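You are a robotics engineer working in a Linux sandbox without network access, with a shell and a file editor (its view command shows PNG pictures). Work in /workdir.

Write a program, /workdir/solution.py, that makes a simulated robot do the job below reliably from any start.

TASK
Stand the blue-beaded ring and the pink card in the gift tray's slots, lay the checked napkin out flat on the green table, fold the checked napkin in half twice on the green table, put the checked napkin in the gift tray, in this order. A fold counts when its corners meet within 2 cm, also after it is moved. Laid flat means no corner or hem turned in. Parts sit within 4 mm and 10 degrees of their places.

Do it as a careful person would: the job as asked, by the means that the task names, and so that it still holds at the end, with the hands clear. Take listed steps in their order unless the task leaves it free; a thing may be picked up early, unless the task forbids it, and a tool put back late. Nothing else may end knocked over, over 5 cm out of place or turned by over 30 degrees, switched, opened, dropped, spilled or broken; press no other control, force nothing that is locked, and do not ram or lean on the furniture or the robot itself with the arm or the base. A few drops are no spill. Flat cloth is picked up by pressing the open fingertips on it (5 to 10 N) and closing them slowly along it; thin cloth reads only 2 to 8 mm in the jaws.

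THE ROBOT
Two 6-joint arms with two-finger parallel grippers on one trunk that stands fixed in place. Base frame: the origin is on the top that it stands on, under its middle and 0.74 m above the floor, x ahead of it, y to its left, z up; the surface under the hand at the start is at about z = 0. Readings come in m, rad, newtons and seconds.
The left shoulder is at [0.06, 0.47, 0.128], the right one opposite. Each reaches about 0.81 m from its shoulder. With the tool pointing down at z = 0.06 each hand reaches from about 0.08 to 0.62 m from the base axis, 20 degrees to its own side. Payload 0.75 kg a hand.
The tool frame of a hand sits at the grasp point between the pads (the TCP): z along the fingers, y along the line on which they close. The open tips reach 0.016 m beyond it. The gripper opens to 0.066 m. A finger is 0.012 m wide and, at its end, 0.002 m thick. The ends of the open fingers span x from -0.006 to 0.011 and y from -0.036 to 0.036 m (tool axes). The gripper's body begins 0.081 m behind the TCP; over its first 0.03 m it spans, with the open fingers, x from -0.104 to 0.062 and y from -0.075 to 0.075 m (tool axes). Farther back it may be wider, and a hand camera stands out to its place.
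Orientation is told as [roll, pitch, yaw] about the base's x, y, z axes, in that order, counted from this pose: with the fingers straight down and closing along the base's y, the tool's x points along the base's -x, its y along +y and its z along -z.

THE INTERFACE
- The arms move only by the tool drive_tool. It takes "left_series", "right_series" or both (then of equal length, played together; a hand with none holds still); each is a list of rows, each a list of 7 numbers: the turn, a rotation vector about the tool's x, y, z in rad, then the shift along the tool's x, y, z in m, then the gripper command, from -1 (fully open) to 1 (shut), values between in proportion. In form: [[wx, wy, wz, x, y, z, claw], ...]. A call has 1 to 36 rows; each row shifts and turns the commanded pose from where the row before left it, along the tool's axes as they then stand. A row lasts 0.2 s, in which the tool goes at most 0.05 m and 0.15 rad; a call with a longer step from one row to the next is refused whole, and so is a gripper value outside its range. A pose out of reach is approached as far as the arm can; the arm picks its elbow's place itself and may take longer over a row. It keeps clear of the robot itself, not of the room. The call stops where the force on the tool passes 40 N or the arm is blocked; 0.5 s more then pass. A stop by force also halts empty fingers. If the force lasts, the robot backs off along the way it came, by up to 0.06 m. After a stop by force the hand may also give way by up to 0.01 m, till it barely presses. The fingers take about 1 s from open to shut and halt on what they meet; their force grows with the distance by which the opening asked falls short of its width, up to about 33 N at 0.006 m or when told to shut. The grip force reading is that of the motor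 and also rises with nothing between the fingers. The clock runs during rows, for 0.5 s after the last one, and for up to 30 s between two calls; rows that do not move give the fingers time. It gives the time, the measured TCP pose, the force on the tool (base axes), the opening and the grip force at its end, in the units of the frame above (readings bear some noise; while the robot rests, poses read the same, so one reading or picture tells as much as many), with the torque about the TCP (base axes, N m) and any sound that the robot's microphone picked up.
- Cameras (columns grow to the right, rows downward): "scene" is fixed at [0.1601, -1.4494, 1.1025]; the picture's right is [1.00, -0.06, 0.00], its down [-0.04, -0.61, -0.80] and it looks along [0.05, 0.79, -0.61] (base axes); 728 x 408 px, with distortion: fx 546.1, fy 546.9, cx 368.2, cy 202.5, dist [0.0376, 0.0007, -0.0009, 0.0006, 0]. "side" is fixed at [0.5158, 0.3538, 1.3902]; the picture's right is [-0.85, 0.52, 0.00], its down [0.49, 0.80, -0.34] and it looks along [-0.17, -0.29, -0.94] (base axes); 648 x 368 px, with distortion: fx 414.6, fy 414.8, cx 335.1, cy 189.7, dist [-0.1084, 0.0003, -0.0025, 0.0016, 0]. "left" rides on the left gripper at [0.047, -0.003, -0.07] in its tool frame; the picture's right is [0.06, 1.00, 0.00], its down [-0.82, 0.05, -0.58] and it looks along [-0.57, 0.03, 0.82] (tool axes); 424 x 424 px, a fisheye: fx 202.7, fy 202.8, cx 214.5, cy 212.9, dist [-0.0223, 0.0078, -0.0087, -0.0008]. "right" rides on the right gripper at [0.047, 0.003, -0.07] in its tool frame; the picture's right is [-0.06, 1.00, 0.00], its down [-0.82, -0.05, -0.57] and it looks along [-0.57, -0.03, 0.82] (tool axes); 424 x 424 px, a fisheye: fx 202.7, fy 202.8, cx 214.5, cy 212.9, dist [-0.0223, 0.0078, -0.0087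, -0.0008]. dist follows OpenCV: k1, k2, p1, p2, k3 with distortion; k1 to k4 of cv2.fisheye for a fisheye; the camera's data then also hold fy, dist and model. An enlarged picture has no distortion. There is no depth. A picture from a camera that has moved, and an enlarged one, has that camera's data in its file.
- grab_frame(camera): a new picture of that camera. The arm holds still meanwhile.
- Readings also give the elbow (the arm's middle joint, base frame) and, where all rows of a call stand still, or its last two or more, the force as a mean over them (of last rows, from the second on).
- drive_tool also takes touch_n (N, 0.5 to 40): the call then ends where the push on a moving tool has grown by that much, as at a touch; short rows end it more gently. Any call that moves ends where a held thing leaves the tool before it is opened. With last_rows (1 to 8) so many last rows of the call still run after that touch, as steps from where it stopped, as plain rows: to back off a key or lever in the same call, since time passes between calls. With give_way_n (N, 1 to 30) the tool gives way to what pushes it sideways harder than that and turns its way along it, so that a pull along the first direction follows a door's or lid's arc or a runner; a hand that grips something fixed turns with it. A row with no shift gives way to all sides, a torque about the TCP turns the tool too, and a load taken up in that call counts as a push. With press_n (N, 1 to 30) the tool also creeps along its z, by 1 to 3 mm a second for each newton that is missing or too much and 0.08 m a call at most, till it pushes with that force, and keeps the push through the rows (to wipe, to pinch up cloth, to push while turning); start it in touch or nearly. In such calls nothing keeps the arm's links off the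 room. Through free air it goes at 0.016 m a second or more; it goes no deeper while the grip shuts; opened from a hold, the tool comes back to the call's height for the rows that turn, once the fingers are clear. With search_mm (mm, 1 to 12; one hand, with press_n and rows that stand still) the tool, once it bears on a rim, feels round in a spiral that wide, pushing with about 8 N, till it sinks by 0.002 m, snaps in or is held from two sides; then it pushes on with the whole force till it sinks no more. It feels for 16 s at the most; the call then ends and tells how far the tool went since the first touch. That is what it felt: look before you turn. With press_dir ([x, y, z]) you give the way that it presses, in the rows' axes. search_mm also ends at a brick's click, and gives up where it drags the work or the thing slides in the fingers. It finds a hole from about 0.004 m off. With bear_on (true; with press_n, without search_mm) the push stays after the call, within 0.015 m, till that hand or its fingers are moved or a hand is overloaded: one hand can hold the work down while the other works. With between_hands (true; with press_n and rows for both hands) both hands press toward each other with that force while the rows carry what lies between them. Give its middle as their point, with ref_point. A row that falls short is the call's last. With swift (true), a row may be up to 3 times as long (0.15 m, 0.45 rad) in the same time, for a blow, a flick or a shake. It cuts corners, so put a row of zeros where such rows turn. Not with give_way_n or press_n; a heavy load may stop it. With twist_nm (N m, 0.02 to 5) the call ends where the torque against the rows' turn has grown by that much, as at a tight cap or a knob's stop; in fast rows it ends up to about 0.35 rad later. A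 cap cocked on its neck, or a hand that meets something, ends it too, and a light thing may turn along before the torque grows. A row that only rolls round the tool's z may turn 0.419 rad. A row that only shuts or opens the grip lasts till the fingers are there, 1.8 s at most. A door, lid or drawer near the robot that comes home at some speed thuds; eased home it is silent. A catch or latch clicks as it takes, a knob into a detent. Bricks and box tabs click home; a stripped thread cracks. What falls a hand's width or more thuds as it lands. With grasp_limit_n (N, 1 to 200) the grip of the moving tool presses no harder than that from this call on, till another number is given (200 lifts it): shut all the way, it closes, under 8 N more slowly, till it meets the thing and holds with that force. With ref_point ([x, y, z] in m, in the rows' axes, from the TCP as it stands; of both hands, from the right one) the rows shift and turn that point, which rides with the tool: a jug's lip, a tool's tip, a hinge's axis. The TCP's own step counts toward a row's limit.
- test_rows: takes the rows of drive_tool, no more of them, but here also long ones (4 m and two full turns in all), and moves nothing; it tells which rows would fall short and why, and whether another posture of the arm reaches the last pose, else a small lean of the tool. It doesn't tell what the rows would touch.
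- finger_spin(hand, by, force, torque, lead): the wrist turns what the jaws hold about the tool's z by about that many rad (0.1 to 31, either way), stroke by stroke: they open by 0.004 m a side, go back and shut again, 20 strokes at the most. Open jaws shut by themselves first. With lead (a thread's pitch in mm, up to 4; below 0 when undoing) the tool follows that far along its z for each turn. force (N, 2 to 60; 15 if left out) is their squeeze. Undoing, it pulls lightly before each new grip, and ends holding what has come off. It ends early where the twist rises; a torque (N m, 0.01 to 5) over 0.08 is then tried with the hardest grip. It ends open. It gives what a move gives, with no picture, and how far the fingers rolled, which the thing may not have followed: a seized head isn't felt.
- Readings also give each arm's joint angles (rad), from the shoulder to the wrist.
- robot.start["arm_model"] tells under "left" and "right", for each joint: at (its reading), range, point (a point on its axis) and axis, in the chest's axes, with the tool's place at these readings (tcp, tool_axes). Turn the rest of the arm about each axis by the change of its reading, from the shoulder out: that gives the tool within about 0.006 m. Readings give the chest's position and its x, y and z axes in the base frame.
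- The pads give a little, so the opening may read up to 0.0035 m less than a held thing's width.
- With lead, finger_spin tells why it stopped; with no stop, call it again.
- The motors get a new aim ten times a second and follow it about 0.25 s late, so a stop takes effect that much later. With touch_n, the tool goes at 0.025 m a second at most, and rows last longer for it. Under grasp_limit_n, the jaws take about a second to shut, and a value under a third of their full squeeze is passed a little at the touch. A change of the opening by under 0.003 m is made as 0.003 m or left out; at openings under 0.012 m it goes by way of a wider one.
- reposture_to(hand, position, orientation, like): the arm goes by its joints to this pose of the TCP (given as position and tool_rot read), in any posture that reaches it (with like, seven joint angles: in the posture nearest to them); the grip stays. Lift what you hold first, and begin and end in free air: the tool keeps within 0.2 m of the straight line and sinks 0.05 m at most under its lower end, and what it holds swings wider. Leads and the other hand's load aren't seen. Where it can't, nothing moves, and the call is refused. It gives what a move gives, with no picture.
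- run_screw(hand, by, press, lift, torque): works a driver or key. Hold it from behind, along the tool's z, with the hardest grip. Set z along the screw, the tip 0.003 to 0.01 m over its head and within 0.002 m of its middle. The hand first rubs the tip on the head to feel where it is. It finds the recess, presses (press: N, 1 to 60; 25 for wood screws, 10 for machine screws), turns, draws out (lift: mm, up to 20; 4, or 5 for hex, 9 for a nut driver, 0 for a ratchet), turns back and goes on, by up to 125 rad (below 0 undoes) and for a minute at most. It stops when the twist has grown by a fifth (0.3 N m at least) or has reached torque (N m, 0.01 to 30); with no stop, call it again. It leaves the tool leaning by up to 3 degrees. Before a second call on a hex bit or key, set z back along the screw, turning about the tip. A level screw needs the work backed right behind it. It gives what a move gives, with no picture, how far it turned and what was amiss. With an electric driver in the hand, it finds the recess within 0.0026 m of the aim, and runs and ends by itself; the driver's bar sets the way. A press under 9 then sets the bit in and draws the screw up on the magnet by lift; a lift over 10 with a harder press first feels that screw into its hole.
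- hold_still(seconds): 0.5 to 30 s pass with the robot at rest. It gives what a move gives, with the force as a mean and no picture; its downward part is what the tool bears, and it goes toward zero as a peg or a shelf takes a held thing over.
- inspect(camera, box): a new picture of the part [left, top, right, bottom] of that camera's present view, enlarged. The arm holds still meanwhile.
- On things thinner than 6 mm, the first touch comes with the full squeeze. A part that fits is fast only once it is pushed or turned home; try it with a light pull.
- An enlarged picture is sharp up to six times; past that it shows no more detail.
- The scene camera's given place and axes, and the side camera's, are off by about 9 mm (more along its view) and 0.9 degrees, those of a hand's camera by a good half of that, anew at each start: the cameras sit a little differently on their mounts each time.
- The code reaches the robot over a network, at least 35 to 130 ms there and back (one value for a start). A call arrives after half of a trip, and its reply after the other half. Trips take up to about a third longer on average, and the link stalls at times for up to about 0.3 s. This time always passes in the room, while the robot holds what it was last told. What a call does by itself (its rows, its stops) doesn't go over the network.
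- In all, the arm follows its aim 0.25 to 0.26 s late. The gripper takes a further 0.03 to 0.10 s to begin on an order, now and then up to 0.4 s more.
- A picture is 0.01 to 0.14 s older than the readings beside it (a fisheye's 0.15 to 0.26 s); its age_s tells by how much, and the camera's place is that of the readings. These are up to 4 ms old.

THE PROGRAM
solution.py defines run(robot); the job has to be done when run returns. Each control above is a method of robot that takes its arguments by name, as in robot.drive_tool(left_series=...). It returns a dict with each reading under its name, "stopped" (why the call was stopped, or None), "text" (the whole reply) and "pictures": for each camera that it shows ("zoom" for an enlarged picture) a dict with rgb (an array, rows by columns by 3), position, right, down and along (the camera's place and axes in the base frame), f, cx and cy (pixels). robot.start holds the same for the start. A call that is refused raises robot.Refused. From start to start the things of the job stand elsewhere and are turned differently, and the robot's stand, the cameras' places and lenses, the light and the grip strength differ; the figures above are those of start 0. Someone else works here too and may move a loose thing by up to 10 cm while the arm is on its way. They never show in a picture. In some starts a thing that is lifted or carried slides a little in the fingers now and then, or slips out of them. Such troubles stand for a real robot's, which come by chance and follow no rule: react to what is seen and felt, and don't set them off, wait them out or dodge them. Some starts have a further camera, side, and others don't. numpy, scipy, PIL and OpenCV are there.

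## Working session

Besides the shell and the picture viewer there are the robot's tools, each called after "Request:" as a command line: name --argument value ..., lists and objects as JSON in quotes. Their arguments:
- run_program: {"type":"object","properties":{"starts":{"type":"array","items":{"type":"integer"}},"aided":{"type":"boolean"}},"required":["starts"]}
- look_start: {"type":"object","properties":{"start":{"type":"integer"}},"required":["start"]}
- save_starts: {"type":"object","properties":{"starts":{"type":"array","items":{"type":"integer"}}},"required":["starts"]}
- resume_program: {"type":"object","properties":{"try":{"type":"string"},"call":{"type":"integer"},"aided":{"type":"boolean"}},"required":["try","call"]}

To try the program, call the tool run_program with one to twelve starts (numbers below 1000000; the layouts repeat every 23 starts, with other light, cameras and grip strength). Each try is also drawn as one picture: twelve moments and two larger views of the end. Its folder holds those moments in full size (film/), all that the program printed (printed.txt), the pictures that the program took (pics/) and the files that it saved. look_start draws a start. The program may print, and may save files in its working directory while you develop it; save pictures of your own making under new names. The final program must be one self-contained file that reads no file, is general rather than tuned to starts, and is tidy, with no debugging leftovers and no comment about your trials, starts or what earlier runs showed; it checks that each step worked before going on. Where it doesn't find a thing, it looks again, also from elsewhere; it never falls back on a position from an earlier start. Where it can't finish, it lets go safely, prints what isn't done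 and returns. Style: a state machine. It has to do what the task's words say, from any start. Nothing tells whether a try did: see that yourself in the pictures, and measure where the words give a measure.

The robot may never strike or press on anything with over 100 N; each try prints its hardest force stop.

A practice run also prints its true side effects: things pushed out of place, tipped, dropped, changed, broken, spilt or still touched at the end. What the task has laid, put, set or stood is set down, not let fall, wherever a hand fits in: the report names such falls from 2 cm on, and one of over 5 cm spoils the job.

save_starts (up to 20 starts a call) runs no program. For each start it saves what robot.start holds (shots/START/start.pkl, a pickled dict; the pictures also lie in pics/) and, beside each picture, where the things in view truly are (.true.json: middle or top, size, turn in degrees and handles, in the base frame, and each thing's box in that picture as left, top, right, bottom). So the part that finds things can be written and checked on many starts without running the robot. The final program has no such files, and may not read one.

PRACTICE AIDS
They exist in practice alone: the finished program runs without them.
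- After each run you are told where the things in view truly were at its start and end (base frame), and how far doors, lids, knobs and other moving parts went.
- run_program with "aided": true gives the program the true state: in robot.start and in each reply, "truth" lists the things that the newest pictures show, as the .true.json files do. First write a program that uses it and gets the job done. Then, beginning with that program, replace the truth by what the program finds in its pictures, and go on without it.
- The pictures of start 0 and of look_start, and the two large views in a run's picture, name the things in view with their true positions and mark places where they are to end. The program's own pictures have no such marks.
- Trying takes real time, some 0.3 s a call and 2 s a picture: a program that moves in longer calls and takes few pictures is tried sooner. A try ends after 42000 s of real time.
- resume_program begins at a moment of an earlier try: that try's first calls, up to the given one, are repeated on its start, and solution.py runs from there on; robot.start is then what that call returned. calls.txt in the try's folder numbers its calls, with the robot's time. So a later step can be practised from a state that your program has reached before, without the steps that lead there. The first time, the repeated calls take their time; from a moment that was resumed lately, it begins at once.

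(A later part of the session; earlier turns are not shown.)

View /workdir/pics/m.png

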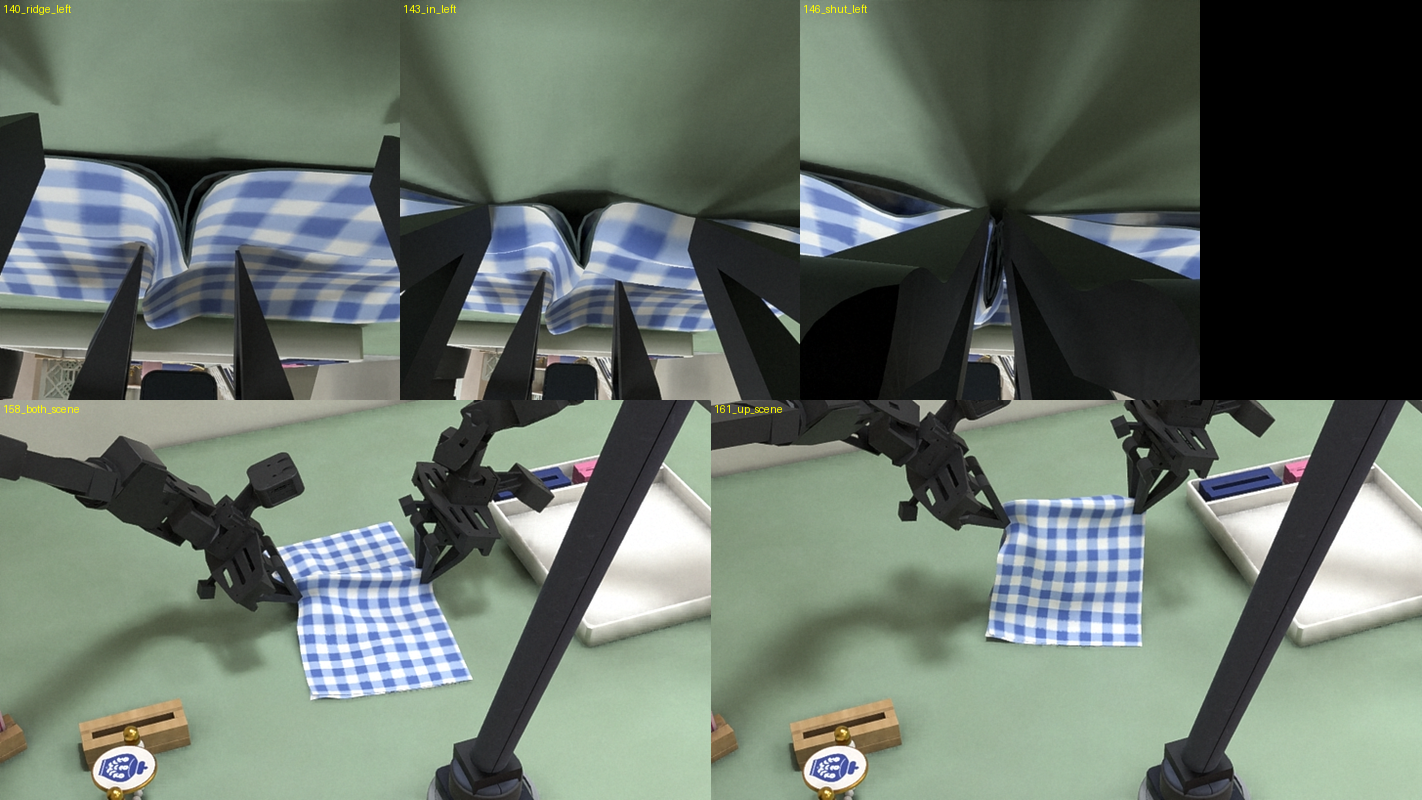

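```bash
cd /workdir && grep -n "TRAY_PARTS\|^TRAY\|^BED\|^SLOTTED" -A3 src/d_calib.py src/f_things.py src/h_parts.py | head -60; cat src/h_parts.py
```

```text
src/d_calib.py:5:TRAY_SIZE = np.array([0.300, 0.250])        # its first side runs from the napkin's bed to the slots
src/d_calib.py:6:TRAY_RIM = 0.0285                           # height of the rounded rim's outline
src/d_calib.py-7-
src/d_calib.py-8-
src/d_calib.py-9-def finger_outline(width):
--
src/f_things.py:286:TRAY_PARTS = {"bed": Box(-0.025 * X, 0.0, (0.24, 0.24), 0.005),
src/f_things.py-287-              "slots": Box(0.1225 * X, 0.0, (0.055, 0.25), 0.031),
src/f_things.py-288-              "near rim": Box(-0.1475 * X, 0.0, (0.005, 0.25), 0.031),
src/f_things.py-289-              "left rim": Box(0.1225 * Y, 0.0, (0.3, 0.005), 0.031),
--
src/f_things.py:291:SLOTTED = {"ring": Box(0.1223 * X + 0.06 * Y, -np.pi / 2, (0.099, 0.037), 0.0305),
src/f_things.py-292-           "card": Box(0.1223 * X - 0.06 * Y, np.pi / 2, (0.099, 0.031), 0.0305)}
src/f_things.py-293-
src/f_things.py-294-
from g_cloth import *

# ---------------------------------------------------------------------------- handling the rigid things

FOOT = 0.078                    # length of the ring's and the card's lower edge
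SLOT_LIP, SLOT_FLOOR = 0.025, 0.013

# A hand's pose in a thing's frame, with the opening beforehand and the width that is held.
Grasp = namedtuple("Grasp", "awkward pose opening width")
# A thing's place in the room, its shape, its height with all on it, its edges, how it may lie, and its grasps.
Item = namedtuple("Item", "place shape top edges spread grasps")
# A thing in a hand: its name, its frame in the hand's, balls round it, and the grasp.
Cargo = namedtuple("Cargo", "name held balls grasp")


def grasps_across(height, depths, opening, width, offsets=(0.0,), askews=(0.0,)):
    """Grasps that close across a thing's length at a height, with the fingertips so much deeper; handiest first."""
    grasps = []
    for lean, depth, offset, askew, turn in itertools.product(np.arange(-12, 13) * 0.075, depths, offsets, askews, (0, np.pi)):
        R = attitude(turn + askew, lean)
        if offset * R[0, 2] < 0.015:
            awkward = 4 * lean ** 2 + 0.5 * lean + 4 * abs(askew) + 40 * abs(offset) + 80 * (depths[0] - depth)
            grasps.append(Grasp(awkward, Pose(offset * X + height * Z + depth * R[:, 2], R), opening, width))
    return sorted(grasps, key=lambda grasp: grasp.awkward)


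def grasps_of_posts():
    """Grasps of the two large beads of either post, from aslant, that pass under the medallion."""
    grasps = []
    for rank, (outward, lean) in enumerate(np.radians([(45, 50), (40, 46), (40, 56), (55, 53)])):
        for side, face, turn in itertools.product((1, -1), (1, -1), (0, np.pi)):
            toward = -face * (np.pi / 2 + side * outward)
            R = attitude(toward + turn, lean, toward)
            grasps.append(Grasp(0.3 * rank + 0.1 * turn, Pose([side * 0.035, 0, 0.042] + 0.005 * R[:, 2], R), 0.028, 0.018))
    return sorted(grasps, key=lambda grasp: grasp.awkward)


def fallen_ring_edges(picture, camera):
    return bead_edges(picture, camera) + ring_edges(picture, camera)[:int(camera[2] > RING.top + 0.02)]


STAND_GRASPS = grasps_across(0.017, [0.008], 0.044, 0.031, offsets=(0.0, 0.03, -0.03))
ITEMS = {"ring": Item("ring", RING, RING.top, ring_edges, STANDING,
                      grasps_across(0.0625, [0.026, 0.012], OPEN, 0.058, askews=(0, 0.25, -0.25, 0.45, -0.45))),
         "fallen ring": Item("ring", RING._replace(size=(0.088, 0.08)), 0.06, fallen_ring_edges, LOOSE, grasps_of_posts()),
         "cornered ring": Item("ring", RING, RING.top, ring_edges, STANDING, grasps_of_posts()),
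         "card": Item("stand", STAND, CARD_TOP, wood_edges(STAND), STANDING,
                      grasps_across(0.05, [0.018, 0.006], 0.02, 0.001, offsets=(0.0, 0.025, -0.025))),
         "full stand": Item("stand", STAND, CARD_TOP, wood_edges(STAND), STANDING, STAND_GRASPS),
         "stand": Item("stand", STAND, STAND.top, wood_edges(STAND), STANDING, STAND_GRASPS),
         "block": Item("block", BLOCK, BLOCK.top, wood_edges(BLOCK), STANDING,
                       grasps_across(0.018, [0.008], 0.052, 0.037, offsets=(0.0, 0.03, -0.03)))}


def look_at(body, arm, target, toward, distance=0.17):
    """A list with a picture of the table round a point, the fingers leaning about toward a bearing; or an empty one."""
    poses, costs = [], []
    for lean, way, turn in itertools.product((0.1, 0.4, 0.7), np.arange(0, 6, np.pi / 4), (0, 1.2, -1.2)):
        R = attitude(bearing(target - arm.shoulder) + turn, lean, way)
        poses.append(Pose(at_height(target, 0.04) - R @ [arm.mount.p[0], 0, distance], R))
        costs.append(3 * norm(lean * heading(way) - 0.35 * heading(toward)))
    for choice in body.ranked(arm, poses, costs)[:4]:
        try:
            body.travel(body.alone(arm, choice.q), widths={arm: OPEN})
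            return [body.look(arm)]
        except NoWay:
            continue
    return []


def find_tray(body, tray):
    """The tray's x, y and yaw, from looks at where it was and round there."""
    pictures = []
    for shift, toward in ((0 * X, 0.0), (0 * X, 2.5), (0.08 * Y, -1.5), (-0.08 * Y, 1.0), (0.08 * X, 0.5)):
        pictures += look_at(body, body.right, at_height(tray, 0) + shift, toward, 0.24)
        for guess in (tray, guess_tray(pictures)) if len(pictures) > 1 else ():
            seen, agreeing = (None, 0) if guess is None else fit_tray(pictures, guess)
            LOG('tray', seen, agreeing)
            if agreeing > 0.4:
                return seen
    raise Trouble("the tray is nowhere to be seen")


def spot(room, name, pictures, centre, side):
    """A thing's frame in a square round a point, as these pictures show it; or None."""
    if name == "fallen ring":
        return spot_fallen_ring(pictures, room)
    search, item = Search(pictures, room, centre, side), ITEMS[name]
    if name == "ring":
        box = search.ring()
    elif name in ("card", "full stand"):
        box = search.stand()
    else:
        box = search.empty(item.shape, [box for key, box in room.boxes.items() if key in {"stand", "block"} - {item.place}])
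    return box and frame_of(box)


def has_fallen(frame):
    return frame.R[2, 2] < 0.9


def note_place(room, name, frame):
    item = ITEMS["fallen ring" if name.endswith("ring") and has_fallen(frame) else name.replace("fallen ", "")]
    middle = frame.p + frame.R[:, 2] * item.shape.top / 2
    room.frames[item.place] = frame
    room.boxes[item.place] = Box(at_height(middle, 0), bearing(frame.R[:, 0]), item.shape.size, item.top + max(frame.p[2], 0))


def nearest_arm(body, point):
    return min(body.arms, key=lambda arm: norm(point - arm.shoulder))


def confirm(body, name, frame):
    """A thing's frame as a look from close by shows it, or None if it isn't about there."""
    arm = nearest_arm(body, frame.p)
    if not look_at(body, arm, frame.p, bearing(frame.p - arm.shoulder), 0.14):
        return frame
    seen = measure(body, arm, name, frame, (0.01, 0.01, 0.008, 0.05, 0.08, 0.1) if name.endswith("ring") else None)
    if seen is None or has_fallen(seen) or box_distance(body.room.boxes["slots"], at_height(seen.p, 0)) < 0:
        return seen
    return level(seen, 0.0)


def find(body, name, near):
    """Find a thing by looking round a point in widening circles."""
    room, pictures = body.room, []
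    places = [near + radius * heading(angle) for radius, angles in ((0, (0, 0)), (0.12, (0, 2, 4)), (0.3, range(6)))
              for angle in angles]
    for k, place in enumerate(place for place in places if room.on_table(place) > 0.03):
        arm = nearest_arm(body, place)
        pictures += look_at(body, arm, place, bearing(place - arm.shoulder) + 1.5 * (-1) ** k)
        for kind in [name] + ["fallen ring"] * (name == "ring") if len(pictures) > 1 else ():
            frame = spot(room, kind, pictures, near, 0.4 if k < 4 else 0.8)
            frame = frame and confirm(body, kind, frame)
            if frame and name != "ring" and ITEMS[name].place in room.frames:
                frame = max(both_ways(frame), key=lambda way: way.R[:, 0] @ room.frames[ITEMS[name].place].R[:, 0])
            if frame:
                return note_place(room, name, frame)
    raise Trouble(f"the {name} is nowhere to be seen")


def level(frame, z):
    return Pose(at_height(frame.p, z), rot(bearing(frame.R[:, 0]) * Z))


def both_ways(frame, lift=0.0):
    return [compose(frame, Pose(lift * Z, rot(turn * Z))) for turn in (0, np.pi)]


def best_fit(picture, frame, edges, spread, slides=False):
    """Like refine; for a thing that may have slid in the fingers, also from where it may have slid to."""
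    best = refine(picture, frame, edges, spread)
    for x, z in itertools.product((0, 0.012, -0.012), (-0.006, -0.02)) if slides else ():
        if best[1] < 0.7:
            best = max(best, refine(picture, shifted(frame, frame.R @ [x, 0, z]), edges, spread), key=lambda fit: fit[1])
    return best


def measure(body, arm, name, frame, spread=None):
    """A thing's frame as a close look shows it, or None if it isn't about there."""
    item = ITEMS[name]
    picture = body.zoom(arm, frame.p + frame.R[:, 2] * (item.top - 0.02 if name == "fallen ring" else item.shape.top - 0.01), 0.065)
    seen, agreeing = best_fit(picture, frame, item.edges, spread or item.spread, slides=arm.cargo is not None)
    LOG('fit', picture, name, seen, agreeing, frame)
    return seen if agreeing > 0.42 else None


def cargo_of(name, grasp, frame_in_hand):
    """A thing in the hand. The card is given by its stand's frame, and lies flat between the pads."""
    held = frame_in_hand
    if name == "card":
        up, across = unit(held.R[:, 2] * [1, 0, 1]), np.sign(held.R[1, 1]) * Y
        held = Pose(held.p * [1, 0, 1] + CARD_FOOT * up, np.array([np.cross(across, up), across, up]).T)
    ring = name.endswith("ring")
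    length, radius, foot = (0.092, 0.011, 0) if ring else (FOOT + 0.004, 0.008, 0) if name == "card" else (0.108, 0.018, -0.004)
    top = RING.top if ring else ITEMS[name].top
    balls = np.array([[x, 0, z, radius] for x in np.linspace(radius - length / 2, length / 2 - radius, 5)
                      for z in np.linspace(foot + radius, max(top - radius, foot + radius), 4)] + [[0, 0, 0.062, 0.03]] * ring)
    return Cargo(name, held, np.c_[held.p + balls[:, :3] @ held.R.T, balls[:, 3]], grasp)


def clear_of(name, frame, pose):
    """How far a hand has to draw back from a grasp till its fingertips are above the thing."""
    return (ITEMS[name].top + max(frame.p[2], 0) + 0.002 - pose.p[2]) / -pose.R[2, 2]


def plan_carry(body, arm, start, goals, skip=()):
    """Joint angles that carry the cargo from a posture to one of these frames, as low as the way allows.

    Frames near the first one are preferred."""
    name, origin = arm.cargo.name, arm.pose_at(start)
    loose = [*skip, "napkin", "bed", "slots", ITEMS[name].place]
    ends = body.ranked(arm, [compose(goal, inverse(arm.cargo.held)) for goal in goals],
                       [100 * norm(goal.p - goals[0].p) for goal in goals], ["napkin", ITEMS[name].place])
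    skip = [*skip] if name == "card" else [*skip, ITEMS[name].place]
    for rise, aside, (_, end, _) in itertools.product((0.016, 0.04, 0.065, 0.1), (0, 0.06, -0.06, 0.13, -0.13), ends[:5]):
        z = max(origin.p[2] + rise, end.p[2])
        first, last = Pose(at_height(origin.p, z), origin.R), Pose(at_height(end.p, z), end.R)
        middle = shifted(blend(first, last, 0.5), aside * np.cross(Z, unit(last.p - first.p)))
        try:
            up = body.plan({arm: [first]}, {arm: start}, 0.008, loose)[arm]
            if body.clearance({arm: up[-1]}, skip=skip) < 0.004:
                continue
            over = body.plan({arm: [middle, last]}, {arm: up[-1]}, 0.025, skip)[arm]
            if min(body.clearance({arm: q}, skip=skip) for q in over) > 0.004:
                return up + over + body.plan({arm: [end]}, {arm: over[-1]}, 0.008, loose)[arm]
        except NoWay:
            continue
    raise NoWay(f"no free way to carry the {name}")


def choose_grasp(body, arm, name, goals):
    """The handiest grasp by which a hand can take a thing, and carry it to one of its goals if it has any; or None."""
    item, frame, width = ITEMS[name], body.room.frames[ITEMS[name].place], arm.width
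    skip, choices = [item.place, "napkin", "bed"], []
    try:
        for grasp in item.grasps:
            pose, arm.width = compose(frame, grasp.pose), grasp.opening
            if sum(choice.cost < grasp.awkward for choice in choices) > 3 or pose.R[2, 2] > -0.55:
                continue
            here = [body.ranked(arm, [backed(pose, by)], skip=skip) for by in (0, clear_of(name, frame, pose) + 0.025)]
            there = all(here) and body.ranked(arm, [compose(goal, grasp.pose) for goal in goals or [frame]],
                                              [100 * norm(goal.p - goals[0].p) for goal in goals] or None, skip)
            if there:
                choices.append(Choice(grasp.awkward + here[0][0].cost + there[0].cost, grasp, here[0][0].q))
        for _, grasp, q in sorted(choices, key=lambda choice: choice.cost)[:5]:
            arm.width, arm.cargo = grasp.width, cargo_of(name, grasp, inverse(grasp.pose))
            try:
                if not goals or plan_carry(body, arm, q, goals, ["arms"]):
                    return grasp
            except NoWay:
                continue
        return None
    finally:
        arm.width, arm.cargo = width, None


def take(body, arm, name, grasp):
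    """Close in on a thing, measuring it on the way, and grasp it."""
    item, room = ITEMS[name], body.room
    frame, skip = room.frames[item.place], [item.place, "napkin", "bed"]
    clear = clear_of(name, frame, compose(frame, grasp.pose))
    above = arm.solve(backed(compose(frame, grasp.pose), clear + 0.025))
    body.travel(body.alone(arm, above), widths={arm: grasp.opening})
    for stops, step in (([clear + 0.012, clear], 0.006), ([0.0], 0.008)):
        frame = measure(body, arm, name, frame)
        if frame is None:
            raise Trouble(f"the {name} is not where it was")
        note_place(room, name, frame)
        body.follow({arm: [backed(compose(frame, grasp.pose), by) for by in stops]}, step=step, rest=1, skip=skip)
    LOG('at', arm, compose(inverse(compose(frame, grasp.pose)), arm.pose))
    body.grip({arm: max(grasp.width - 0.016, 0.0)})
    LOG('gripped', arm)
    frame = -0.009 < arm.gap - grasp.width < 0.002 and measure(body, arm, name, frame, LOOSE if item.place == "ring" else None)
    if not frame:
        body.grip({arm: grasp.opening})
        body.move({arm: backed(arm.aim, clear + 0.025)}, step=0.015, skip=skip)
        raise Trouble(f"the grasp of the {name} missed")
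    note_place(room, "stand" if name == "card" else name, frame)
    room.homes.setdefault(item.place, level(frame, 0.0))
    arm.cargo = cargo_of(name, grasp._replace(width=arm.gap), compose(inverse(arm.pose), frame))


def check_cargo(body, arm):
    """Measure anew how the cargo sits in the hand."""
    name, held, _, grasp = arm.cargo
    seen = measure(body, arm, name, compose(arm.pose, held), LOOSE)
    if seen is None:
        raise Trouble(f"the {name} is not in the hand as it was grasped")
    arm.cargo = cargo_of(name, grasp, compose(inverse(arm.pose), seen))


def carry(body, arm, goals):
    plan = plan_carry(body, arm, arm.goal, goals)
    if arm.cargo.name != "card":
        body.room.boxes.pop(ITEMS[arm.cargo.name].place, None)
    body.run({arm: plan}, rest=1)


def let_go(body, arm):
    """Open the jaws, draw back and note where the cargo stands; returns its frame.

    The ring tips over easily, so the open jaws are first centred over its foot."""
    name, held, _, grasp = arm.cargo
    frame, skip = compose(arm.pose, held), [ITEMS[name].place, "napkin", "bed", "slots"]
    arm.cargo = None
    if name != "card":
        note_place(body.room, name, frame)
    body.grip({arm: grasp.opening}, pace=0.004)
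    arm.push = np.zeros(3)
    seen = name == "ring" and measure(body, arm, name, frame, LOOSE)
    if seen:
        frame, across = seen, arm.pose.R[:, 1]
        off = (seen.p + RIM[0, 2] * Z - arm.pose.p) @ across
        LOG('centre', off)
        body.settle({arm: shifted(arm.pose, off * across)}, 0.0012, 2, skip)
    body.move({arm: backed(arm.aim, clear_of(name.replace("fallen ", ""), frame, arm.aim) + 0.025)},
              step=0.008, rest=1, skip=skip)
    return frame


def put_down(body, arm):
    """Stand the cargo on the table right below."""
    name, held = arm.cargo.name, arm.cargo.held
    frame = compose(arm.aim, held)
    body.follow({arm: [compose(level(frame, z), inverse(held)) for z in (0.008, 0.002)]},
                step=0.004, free=False, skip=["napkin"])
    body.bear_down([arm], 3)
    LOG('down', arm, compose(arm.pose, held))
    note_place(body.room, name, level(let_go(body, arm), 0.0))


def bring(body, arm, name, goals):
    """Move a thing to one of its goals; tells whether this hand can."""
    if arm.cargo is None:
        grasp = choose_grasp(body, arm, name, goals)
        if grasp is None:
            return False
        take(body, arm, name, grasp)
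    carry(body, arm, goals)
    check_cargo(body, arm)
    put_down(body, arm)
    return True


def nudge_path(body, arm, frame, push, inward):
    """Poses of the shut fingers, in the stand's frame, that push its end on one side of the middle; or None."""
    along, skip, starts, costs = np.sign(push) * X, ["stand", "napkin"], [], []
    for off, yaw, lean, aside in itertools.product((0.005, 0.0), (np.pi / 2, -np.pi / 2), (0.45, 0.6, 0.75), (0.7, 1.0, 1.6)):
        R = attitude(yaw, lean, bearing(along + aside * inward))
        leading = 0.005 * np.sign(R[:, 0] @ along) * R[:, 0]
        starts.append(compose(frame, Pose(0.012 * Z - (STAND.size[0] / 2 + 0.016) * along + off * inward - leading, R)))
        costs.append(-1000 * off)
    for _, start, q in body.ranked(arm, starts, costs, skip):
        last = shifted(start, push * frame.R[:, 0])
        path = [backed(start, 0.09), start, shifted(last, 0.012 * frame.R @ along), last, backed(last, 0.09)]
        try:
            rows = body.plan({arm: path}, {arm: q}, 0.02, skip + ["arms"])[arm]
        except NoWay:
            continue
        if all(arm.margin(row) > 0.04 and body.room.clearance(arm.balls(row), skip=skip) > 0.003 for row in rows):
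            return [compose(inverse(frame), pose) for pose in path]
    return None


def plan_nudge(body, arm):
    """The lengthwise push, veering from the arm's base, after which the stand is surest to be within a grasp."""
    room, frame, width, options = body.room, body.room.frames["stand"], arm.width, []
    inward = np.sign((arm.shoulder - frame.p) @ frame.R[:, 1]) * Y
    for push in (0.05, -0.05, 0.07, -0.07, 0.09, -0.09, 0.03, -0.03):
        outcomes = [compose(frame, Pose(0.9 * push * X - 0.01 * veer * abs(push) * inward, rot(-veer * push * inward[1] * Z)))
                    for veer in (0.0, 2.0, 4.0)]
        arm.width, graspable = 0.0, 0
        path = nudge_path(body, arm, frame, push, inward)
        for outcome in outcomes if path else ():
            note_place(room, "full stand", outcome)
            corners = rectangle(outcome.p, bearing(outcome.R[:, 0]), STAND.size, 0.0)
            if room.distance(corners, ["stand", "napkin"]).min() > 0.005:
                graspable += choose_grasp(body, arm, "full stand", []) is not None
        options.append((graspable - 5 * abs(push), push, path))
        if graspable == 3:
            break
    arm.width = width
    note_place(room, "full stand", frame)
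    merit, push, path = max(options, key=lambda option: option[0])
    if merit < 0:
        raise Trouble("the card is out of reach")
    return push, path


def nudge_stand(body, arm):
    """Push the stand out from beside an arm's base."""
    room = body.room
    note_place(room, "full stand", confirm(body, "full stand", room.frames["stand"]) or room.frames["stand"])
    push, path = plan_nudge(body, arm)
    body.travel(body.alone(arm, arm.solve(compose(room.frames["stand"], path[0]))), widths={arm: 0.0})
    frame = measure(body, arm, "full stand", room.frames["stand"])
    if frame is None:
        raise Trouble("the stand is not where it was")
    frame = level(frame, 0.0)
    room.homes.setdefault("stand", frame)
    body.follow({arm: [compose(frame, pose) for pose in path]}, step=0.008, free=False, skip=["stand", "napkin"])
    note_place(room, "full stand", shifted(frame, push * frame.R[:, 0]))
    find(body, "full stand", room.frames["stand"].p)


def places_near(frame):
    """Frames just above the table, at this one and then a little off it."""
    shifts = [0 * X] + [radius * heading(angle) for radius in (0.012, 0.024, 0.034) for angle in np.arange(8) * np.pi / 4]
    return [shifted(frame, shift + 0.012 * Z) for shift in shifts]


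def hand_over_places(room, name):
    """Frames just above free table between the hands."""
    places = [np.array([x, y, 0.0]) for x in (0.26, 0.21, 0.31, 0.36) for y in (-0.01, -0.06)]
    place = max(places, key=lambda p: min(room.distance(p, [ITEMS[name].place]), 0.12) - 0.1 * norm(p - places[0]))
    return [Pose(place + 0.012 * Z, rot(yaw * Z)) for yaw in np.arange(0, 6.2, np.pi / 4)]


def places_aside(room, frame):
    """Frames just above free table, near a block's and clear of the work with the napkin."""
    points = grid((0.3, 0.3), (0.6, 0.5), 0.0)[::10, ::10].reshape(-1, 3)
    goals = []
    for turn in (0, np.pi / 4, -np.pi / 4, np.pi / 2):
        yaw = bearing(frame.R[:, 0]) + turn
        corners = points[:, None] + rectangle((0, 0), yaw, BLOCK.size, 0.0)
        corners = np.concatenate([corners, (corners + np.roll(corners, 1, 1)) / 2], 1)
        room_left = np.minimum(box_distance(WORK, corners) + 0.015, room.distance(corners, ["block"])).min(1)
        cost = norm(points - frame.p) + 10 * np.maximum(0.035 - room_left, 0) + 0.03 * abs(turn)
        goals += [(cost[i], Pose(points[i] + 0.012 * Z, rot(yaw * Z))) for i in np.argsort(cost)[:3]]
    return [goal for _, goal in sorted(goals, key=lambda goal: goal[0])]


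# ---------------------------------------------------------------------------- the tray's slots


def insert(body, arm, slot):
    """Sweep one end of the cargo down into the slot and against the slot's end, right it and lower it.

    Tells whether it came to rest on the slot's floor; if not, it is lifted out again."""
    held = max(both_ways(arm.cargo.held), key=lambda way: (arm.pose.R @ way.R[:, 0]) @ slot.R[:, 0])

    def pose(along, z, tilt):
        corner = Pose(np.array([FOOT / 2 + along, 0, z]), rot(tilt * Y))
        return compose(compose(compose(slot, corner), Pose(-FOOT / 2 * X, np.eye(3))), inverse(held))

    def state(tag):  # dev
        LOG('slot', arm, tag, compose(inverse(slot), compose(compose(arm.pose, held), Pose(FOOT / 2 * X, np.eye(3)))))

    skip, tilt, dip = ["slots", "bed", ITEMS[arm.cargo.name].place], 0.12, SLOT_LIP - 0.005
    body.follow({arm: [pose(-0.03, 0.042, tilt), pose(-0.026, 0.034, tilt)]}, step=0.005, rest=1, skip=skip)
    body.settle({arm: pose(-0.023, 0.033, tilt)}, tries=2, skip=skip)
    state('hover')  # dev
    body.follow({arm: [pose(-0.007, SLOT_LIP - 0.002, tilt), pose(0.0025, dip, tilt)]}, step=0.002, free=False, skip=skip)
    state('slid')  # dev
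    body.follow({arm: [pose(0.0025, dip, t) for t in np.linspace(tilt, 0, 7)[1:]] + [pose(0.0025, dip - 0.003, 0.0)]},
                step=0.002, free=False, skip=skip)
    body.move({arm: pose(0.0, SLOT_FLOOR + 0.001, 0.0)}, step=0.002, free=False, skip=skip)
    body.bear_down([arm], 2)
    state('home')  # dev
    if compose(arm.pose, held).p[2] < (SLOT_FLOOR + SLOT_LIP) / 2:
        return True
    arm.push = np.zeros(3)
    body.move({arm: pose(0.0, 0.046, 0.0)}, step=0.005, rest=1, skip=skip)
    return False


def measure_slot(body, arm, name, slot):
    """The slot's frame as the hand that holds its part sees it."""
    beside = at_height(slot.p - compose(arm.pose, arm.cargo.held).p, 0)
    picture = body.zoom(arm, slot.p + 0.03 * Z + beside, 0.05)
    seen, agreeing = refine(picture, slot, slot_edges(name), (0.005, 0.005, 0.001, 1e-4, 1e-4, 0.02), arm.load)
    LOG('fit', picture, 'slot', seen, agreeing, slot)
    if agreeing < 0.25:
        raise Trouble(f"the {name}'s slot is not where it was")
    return Pose(at_height(seen.p, 0), seen.R) if agreeing > 0.45 else slot


def slot_in(body, arm, name, slot):
    """Stand a part in its slot. Returns the slot's frame as seen, or None if this hand can't take the part."""
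    if arm.cargo is None:
        grasp = choose_grasp(body, arm, name, both_ways(slot, 0.046))
        if grasp is None:
            return None
        take(body, arm, name, grasp)
    short = -0.03 * np.sign(arm.cargo.held.R[0, 0]) * X * (name == "ring")
    carry(body, arm, [compose(frame, Pose(short, np.eye(3))) for frame in both_ways(slot, 0.046)])
    if name == "ring":
        check_cargo(body, arm)
    slot = measure_slot(body, arm, name, slot)
    if not insert(body, arm, slot):
        raise Trouble(f"the {name} did not go home in its slot")
    let_go(body, arm)
    if name == "card":
        body.room.boxes["card"] = Box(slot.p, bearing(slot.R[:, 0]), (FOOT, 0.01), SLOT_FLOOR + CARD_SIZE[1])
    return slot


def is_seated(frame, slot):
    middle = compose(inverse(slot), compose(frame, Pose(0.034 * Z, np.eye(3))))
    off = np.abs(middle.p - (SLOT_FLOOR + 0.034) * Z)
    return (off < [0.0035, 0.005, 0.0055]).all() and min(abs(middle.R[0, 0]), middle.R[2, 2]) > 0.99


def card_in_slot(body, arm, slot):
    """The card's frame as seen from over the napkin's bed, or None if it isn't about in its slot."""
    across = np.cross(slot.R[:, 0], Z)
    choices = body.ranked(arm, [Pose(slot.p - 0.07 * across + 0.11 * Z, attitude(bearing(across), lean)) for lean in (0, 0.2, 0.4)])
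    body.travel(body.alone(arm, choices[0].q), widths={arm: OPEN})
    picture = body.zoom(arm, slot.p + 0.05 * Z, 0.07)
    seen, agreeing = refine(picture, shifted(slot, SLOT_FLOOR * Z), card_edges, (0.005, 0.002, 0.005, 0.05, 0.08, 0.03))
    LOG('fit', picture, 'card', seen, agreeing, shifted(slot, SLOT_FLOOR * Z))
    return seen if agreeing > 0.45 else None
```

```bash
cd /workdir && python dev/sum.py 032 | cut -c1-700; cat runs/042_start37/solution.py; cat runs/042_start37/out.txt | cut -c1-250
```

```text
## 23 {'overshoot': 0.0, 'stretch': 0.5} | 135:25% T | 152:48% H1.08 295>353 | 178:55% H1.05 123>153 | 201:62% H2.38 321>335 | 223:91% d24 s301-342 t28 H2.21 301>328 | 248:95% d13 s330-345 t17 H2.3 316>333 | 269:93% d10 s303-348 t19 H2.39 326>337 | 291:100% d3 s345-348 t7 F(0,0) 321>323 | 309:51% d4 s174-350 t15 pairs 6 8 F(1,1) 138>140 | 327:33% T | 344:28% T [Not done: lay the napkin out flat; fold the napkin twice; put the napk]
## 27 {'overshoot': 0.0} [card: no free way to carry the full stand] [while letting go: no free way to carry the full stand] [while letting go: no way through [[0.26, 0.36, 0.12]]] [clear_table: no way through [[0.18, 0.29, 0.05]]] [while letting go: no way through [[0.18, 0.29, 0.05]]] | 166:22% T | 183:31% T | 200:30% T | 217:35% T | 233:26% T | 250:30% T | 267:34% H0.87 [flatten: a pinch came up empty] | 283:36% T | 299:35% H0.86 282>342 | 324:56% H1.46 248>262 | 346:71% [Not done: lay the napkin out flat; fold the napkin twice; put the napk]
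## 30 {'overshoot': 0.02} [card: the grasp of the full stand missed] [card: the card's slot is not where it was] [card: the card is not in its slot] [card: the card is nowhere to be seen] [RIGID FAILED 1] [inspect_napkin: no free way for the arms] [while letting go: no free way for the arms] [Not done: stand the card in its slot; lay the napkin out flat; fold th]
## 32 {'overshoot': 0.0, 'stretch': 0.5} | 123:23% T | 139:44% H1.02 121>125 | 159:78% H1.8 283>336 | 185:92% d26 s307-347 t30 H2.2 [flatten: a pinch came up empty] [while letting go: no way through [[0.18, -0.14, 0.04]]] | 203:92% d23 s312-340 t28 H2.19 312>325 | 224:88% d5 s306-344 t23 H1.95 288>301 | 246:82% H1.93 280>296 | 268:90% d13 s305-349 t17 H1.75 300>306 | 289:87% d12 s263-351 t30 H1.77 295>298 [flatten: the hands can't lay the napkin down there] | 308:34% H1.73 317>376 | 333:47% [Not done: lay the napkin out flat; fold the napkin twice; put the napk]
## 34 {'overshoot': 0.0} | 143:21% T | 159:32% H0.9 159>203 | 183:65% H1.47 213>230 | 204:69% H2.14 318>320 | 225:98% d7 s340-352 t13 F(0,0) 320>322 | 243:49% d9 s162-350 t29 pairs 7 16 F(1,1) 134>136 | 260:32% H1.01 119>138 | 280:63% H1.25 293>298 | 301:88% d13 s311-346 t20 H1.78 288>306 | 323:93% d13 s331-347 t15 H1.79 311>313 | 344:86% d5 s296-350 t18 H1.8 276>293 [Not done: lay the napkin out flat; fold the napkin twice; put the napk]
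## 36 {'overshoot': 0.0} | 111:21% T | 128:40% T | 145:46% H1.21 168>196 | 169:68% H1.7 231>242 [flatten: the hands can't lay the napkin down there] | 186:24% d14 s100-304 t45 pairs 39 42 T | 202:33% H1.01 196>212 | 225:52% H1.59 265>285 | 245:28% T | 261:43% H0.81 [flatten: stopped in row 6 (left hand): the held thing left the tool] | 281:42% T | 297:37% [Not done: lay the napkin out flat; fold the napkin twice; put the napk]
## 37 {'overshoot': 0.02} | 137:21% T | 154:35% T [flatten: a pinch came up empty] | 166:36% T | 183:33% H1.15 271>330 | 208:52% T | 225:38% H0.76 131>136 | 246:73% H2.33 316>318 | 268:98% d11 s339-345 t9 F(0,None) H2.12 311>313 | 290:92% d22 s318-346 t29 H2.13 306>308 | 311:87% d14 s283-341 t30 H2.01 288>308 | 334:96% d14 s328-351 t19 [Not done: lay the napkin out flat; fold the napkin twice; put the napk]
## 39 {'overshoot': 0.0} [stand_back: the stand is not back in its place] [RIGID FAILED 2] | 160:24% T | 173:47% H1.1 172>186 | 195:77% H1.79 305>307 | 216:98% d10 s335-343 t30 F(0,None) H2.25 317>319 | 237:89% d12 s308-342 t30 H1.95 283>286 | 260:94% d17 s322-346 t34 H2.17 322>324 | 280:88% d12 s306-343 t32 H1.48 301>303 | 300:81% H1.88 298>339 | 325:81% H1.76 289>307 [flatten: the hands can't lay the napkin down there] | 345:23% d34 s60-344 t40 pairs 11 26 T | 358:31% [while letting go: the stand is not back in its place] [Not done: lay the napkin out flat; fold the napkin twice; put the napk]
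## 41 {'overshoot': 0.02} [ring: the ring is not where it was] [ring: no free way for the arms] [card: the card is not in its slot] [card: the card is nowhere to be seen] [RIGID FAILED 1] | 353:28% T | 369:37% T [flatten: stopped in row 5 (left hand): the held thing left the tool] | 382:36% T | 398:32% T | 414:30% T | 431:39% H1.02 282>341 | 456:63% H2.06 293>327 | 477:96% d5 s317-348 t30 H2.17 321>323 | 496:95% d5 s323-347 t28 F(0,None) H2.39 321>323 | 515:96% d7 s335-344 t29 F(0,0) 312>314 | 533:49% d62 s104-367 t33 pairs 17 23 H1.61 305>307 [while letting go: the stand is nowhere to be seen] [Not done: lay the napkin out flat; fold the napkin twice; put the napk]
## 43 {'overshoot': 0.02} [card: the full stand is not where it was] | 171:26% T | 187:37% H1.29 271>316 | 209:69% H2.2 280>298 [flatten: the hands can't lay the napkin down there] | 228:28% T | 244:40% H1.18 137>153 | 264:77% H2.29 319>321 | 284:89% d18 s302-346 t30 H2.09 298>317 | 306:97% d14 s319-351 t17 H2.37 323>325 | 326:86% d7 s303-344 t33 H2.03 283>287 | 346:93% d22 s299-354 t23 H2.06 316>318 | 365:93% d20 s330-347 t23 [Not done: lay the napkin out flat; fold the napkin twice; put the napk]
## 44 {'overshoot': 0.0, 'stretch': 0.5} | 142:25% T | 159:28% T | 176:28% T | 193:27% T | 210:33% H1.52 212>241 | 235:62% H2.04 [flatten: a pinch came up empty] | 253:63% H1.32 309>324 | 277:91% d9 s293-348 t24 H2.21 319>333 | 299:87% d9 s302-348 t13 H2.04 289>300 | 321:97% d15 s335-349 t12 H1.91 307>318 | 345:97% d17 s337-344 t13 [Not done: lay the napkin out flat; fold the napkin twice; put the napk]
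## 45 {'overshoot': 0.0, 'stretch': 0.5} | 151:22% T [flatten: stopped in row 4 (left hand): the held thing left the tool] | 164:23% T | 181:27% T | 198:32% H1.48 225>231 | 218:41% H1.01 227>253 [flatten: the hands can't lay the napkin down there] | 239:22% T | 256:28% T | 272:34% H1.45 278>297 | 295:78% H1.93 287>291 | 316:88% d7 s311-341 t26 H1.65 280>283 | 337:83% [Not done: lay the napkin out flat; fold the napkin twice; put the napk]
import sys; sys.path.insert(0,'/workdir/dev')
from lab import *
@guarded
def run(robot):
    k=runno()-42
    d,job,_=go_on(robot,'/workdir/runs/032_start37/c268.pkl'); b=job.body; L,R=b.arms; HOOK[0]=lambda *a:None
    q,dev=job.top.quad(); c=q[np.argmax(q@[1,-1,0])]; out=unit(c-q.mean(0)); side=np.cross(Z,out)
    def st(tag,pic=False):
        C=corners(d); print(tag,mm(R.pose.p),'corner',mm(C[1]),'rel',mm([(C[1]-R.pose.p)@v for v in(out,side,Z)]),R.gap,'lag',mm(R.aim.p-R.pose.p),R.force.round(),d.truth['checked napkin']['lies_open'])
        if pic: keep(d,tag,b.zoom(R,at_height(C[1],0),0.035))
        return C[1]
    ch={R:[x for x in pinch_choices(b,R,Grip(c-0.025*out-0.003*side,bearing(out)),[0])],L:pinch_choices(b,L,Grip(c-0.22*out,bearing(out)))}
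    for cost,pair in compatible(b,ch):
        if R.solve(shifted(pair[R].pose,0.03*out)) is not None: break
    P={a:x.pose for a,x in pair.items()}
    down(b,P,0.04,4); b.bear_down([L],14); b.grip({R:0.0},pace=0.006); st('shut'); rise(b,[R],0.008,0.004); st('up')
    for i in range(3): slide(b,R,0.008*out,0.004); st('pull',i==2)
    b.grip({R:0.02}); st('open'); rise(b,[R,L],0.02,0.015); st('end',True)
shut [ 470 -141    2] corner [ 470 -142    1] rel [ 1 -1 -1] 0.0038 lag [ 3 -4  1] [-2. -1.  8.] 0.97
up [ 471 -143    6] corner [ 473 -147    0] rel [ 4 -1 -6] 0.0018 lag [ 2 -1  5] [-2.  0. -5.] 0.95
pull [ 477 -148   10] corner [ 479 -154    1] rel [ 6 -2 -9] 0.0018 lag [ 2 -2  1] [-10.  -7.  -1.] 0.97
pull [ 481 -153    9] corner [ 484 -158    1] rel [ 6 -2 -8] 0.0018 lag [ 3 -3  2] [-11.  -7.   0.] 0.96
pull [ 486 -156   10] corner [ 489 -162    1] rel [ 7 -2 -9] 0.0018 lag [ 4 -6  1] [-12.  -5.  -0.] 0.95
open [ 483 -151    8] corner [ 492 -162    1] rel [15 -2 -7] 0.0199 lag [  8 -11   3] [4. 3. 0.] 0.94
end [ 489 -162   25] corner [ 491 -161    1] rel [  0   2 -24] 0.0199 lag [1 1 5] [-1. -0. -4.] 0.94
```

```bash
cd /workdir/runs && python ../mont.py 5 300 032_start23/v/{223,248,269}_top.png 032_start32/v/{185,224,246,268,289}_top.png 032_start34/v/{301,323}_top.png 032_start37/v/{290,311,334}_top.png 032_start43/v/{284,306,326,346}_top.png 032_start44/v/{277,299,321}_top.png; ls -d */ | tr '\n' ' ' | cut -c1-1500; head -c 600 ../mont.py
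```

```text
003_start3/ 004_start3/ 004_start4/ 004_start5/ 004_start6/ 005_start3/ 005_start5/ 006_start3/ 006_start7/ 007_start1/ 007_start10/ 007_start11/ 007_start13/ 007_start16/ 007_start18/ 007_start3/ 007_start4/ 007_start5/ 007_start7/ 007_start8/ 007_start9/ 008_start1/ 008_start10/ 008_start14/ 008_start2/ 008_start3/ 008_start4/ 008_start5/ 008_start6/ 008_start8/ 008_start9/ 009_start1/ 009_start10/ 009_start11/ 009_start14/ 009_start16/ 009_start2/ 009_start3/ 009_start4/ 009_start5/ 009_start6/ 009_start8/ 009_start9/ 010_start6/ 011_start6/ 012_start6/ 013_start6/ 014_start6/ 015_start6/ 016_start6/ 017_start6/ 018_start6/ 019_start6/ 020_start6/ 021_start6/ 022_start6/ 023_start10/ 023_start3/ 023_start4/ 023_start9/ 024_start0/ 024_start11/ 024_start14/ 024_start2/ 024_start20/ 024_start5/ 024_start6/ 024_start8/ 025_start2/ 025_start20/ 025_start6/ 026_start0/ 026_start11/ 026_start13/ 026_start14/ 026_start18/ 026_start19/ 026_start2/ 026_start20/ 026_start3/ 026_start5/ 026_start7/ 026_start8/ 027_start0/ 028_start8/ 029_start8/ 030_start13/ 030_start16/ 030_start18/ 030_start6/ 031_start13/ 031_start16/ 031_start18/ 031_start6/ 032_start23/ 032_start27/ 032_start30/ 032_start32/ 032_start34/ 032_start36/ 032_start37/ 032_start39/ 032_start41/ 032_start43/ 032_start44/ 032_start45/ 033_start6/ 034_start37/ 035_start37/ 036_start37/ 037_start37/ 038_start37/ 039_start37/ 040_start37/ 041_start37/ 042_start37/ 043_start6/ 044_start6/ 045_start6/ 046_start6/ 047_start6/
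import sys,glob
from PIL import Image, ImageDraw
def mont(files,out,cols=3,h=424,label=True):
    ims=[Image.open(f).convert('RGB') for f in files]
    ims=[i.resize((int(i.width*h/i.height),h),Image.LANCZOS) for i in ims]
    rows=[list(zip(ims,files))[i:i+cols] for i in range(0,len(ims),cols)]
    W=max(sum(i.width for i,_ in r) for r in rows)
    M=Image.new('RGB',(W,h*len(rows)))
    d=ImageDraw.Draw(M)
    for k,r in enumerate(rows):
        x=0
        for i,f in r:
            M.paste(i,(x,k*h))
            if label: d.text((x+3,k*h+3),f.split('/')[-1][:-4],fill=(255,255,0))
           
```

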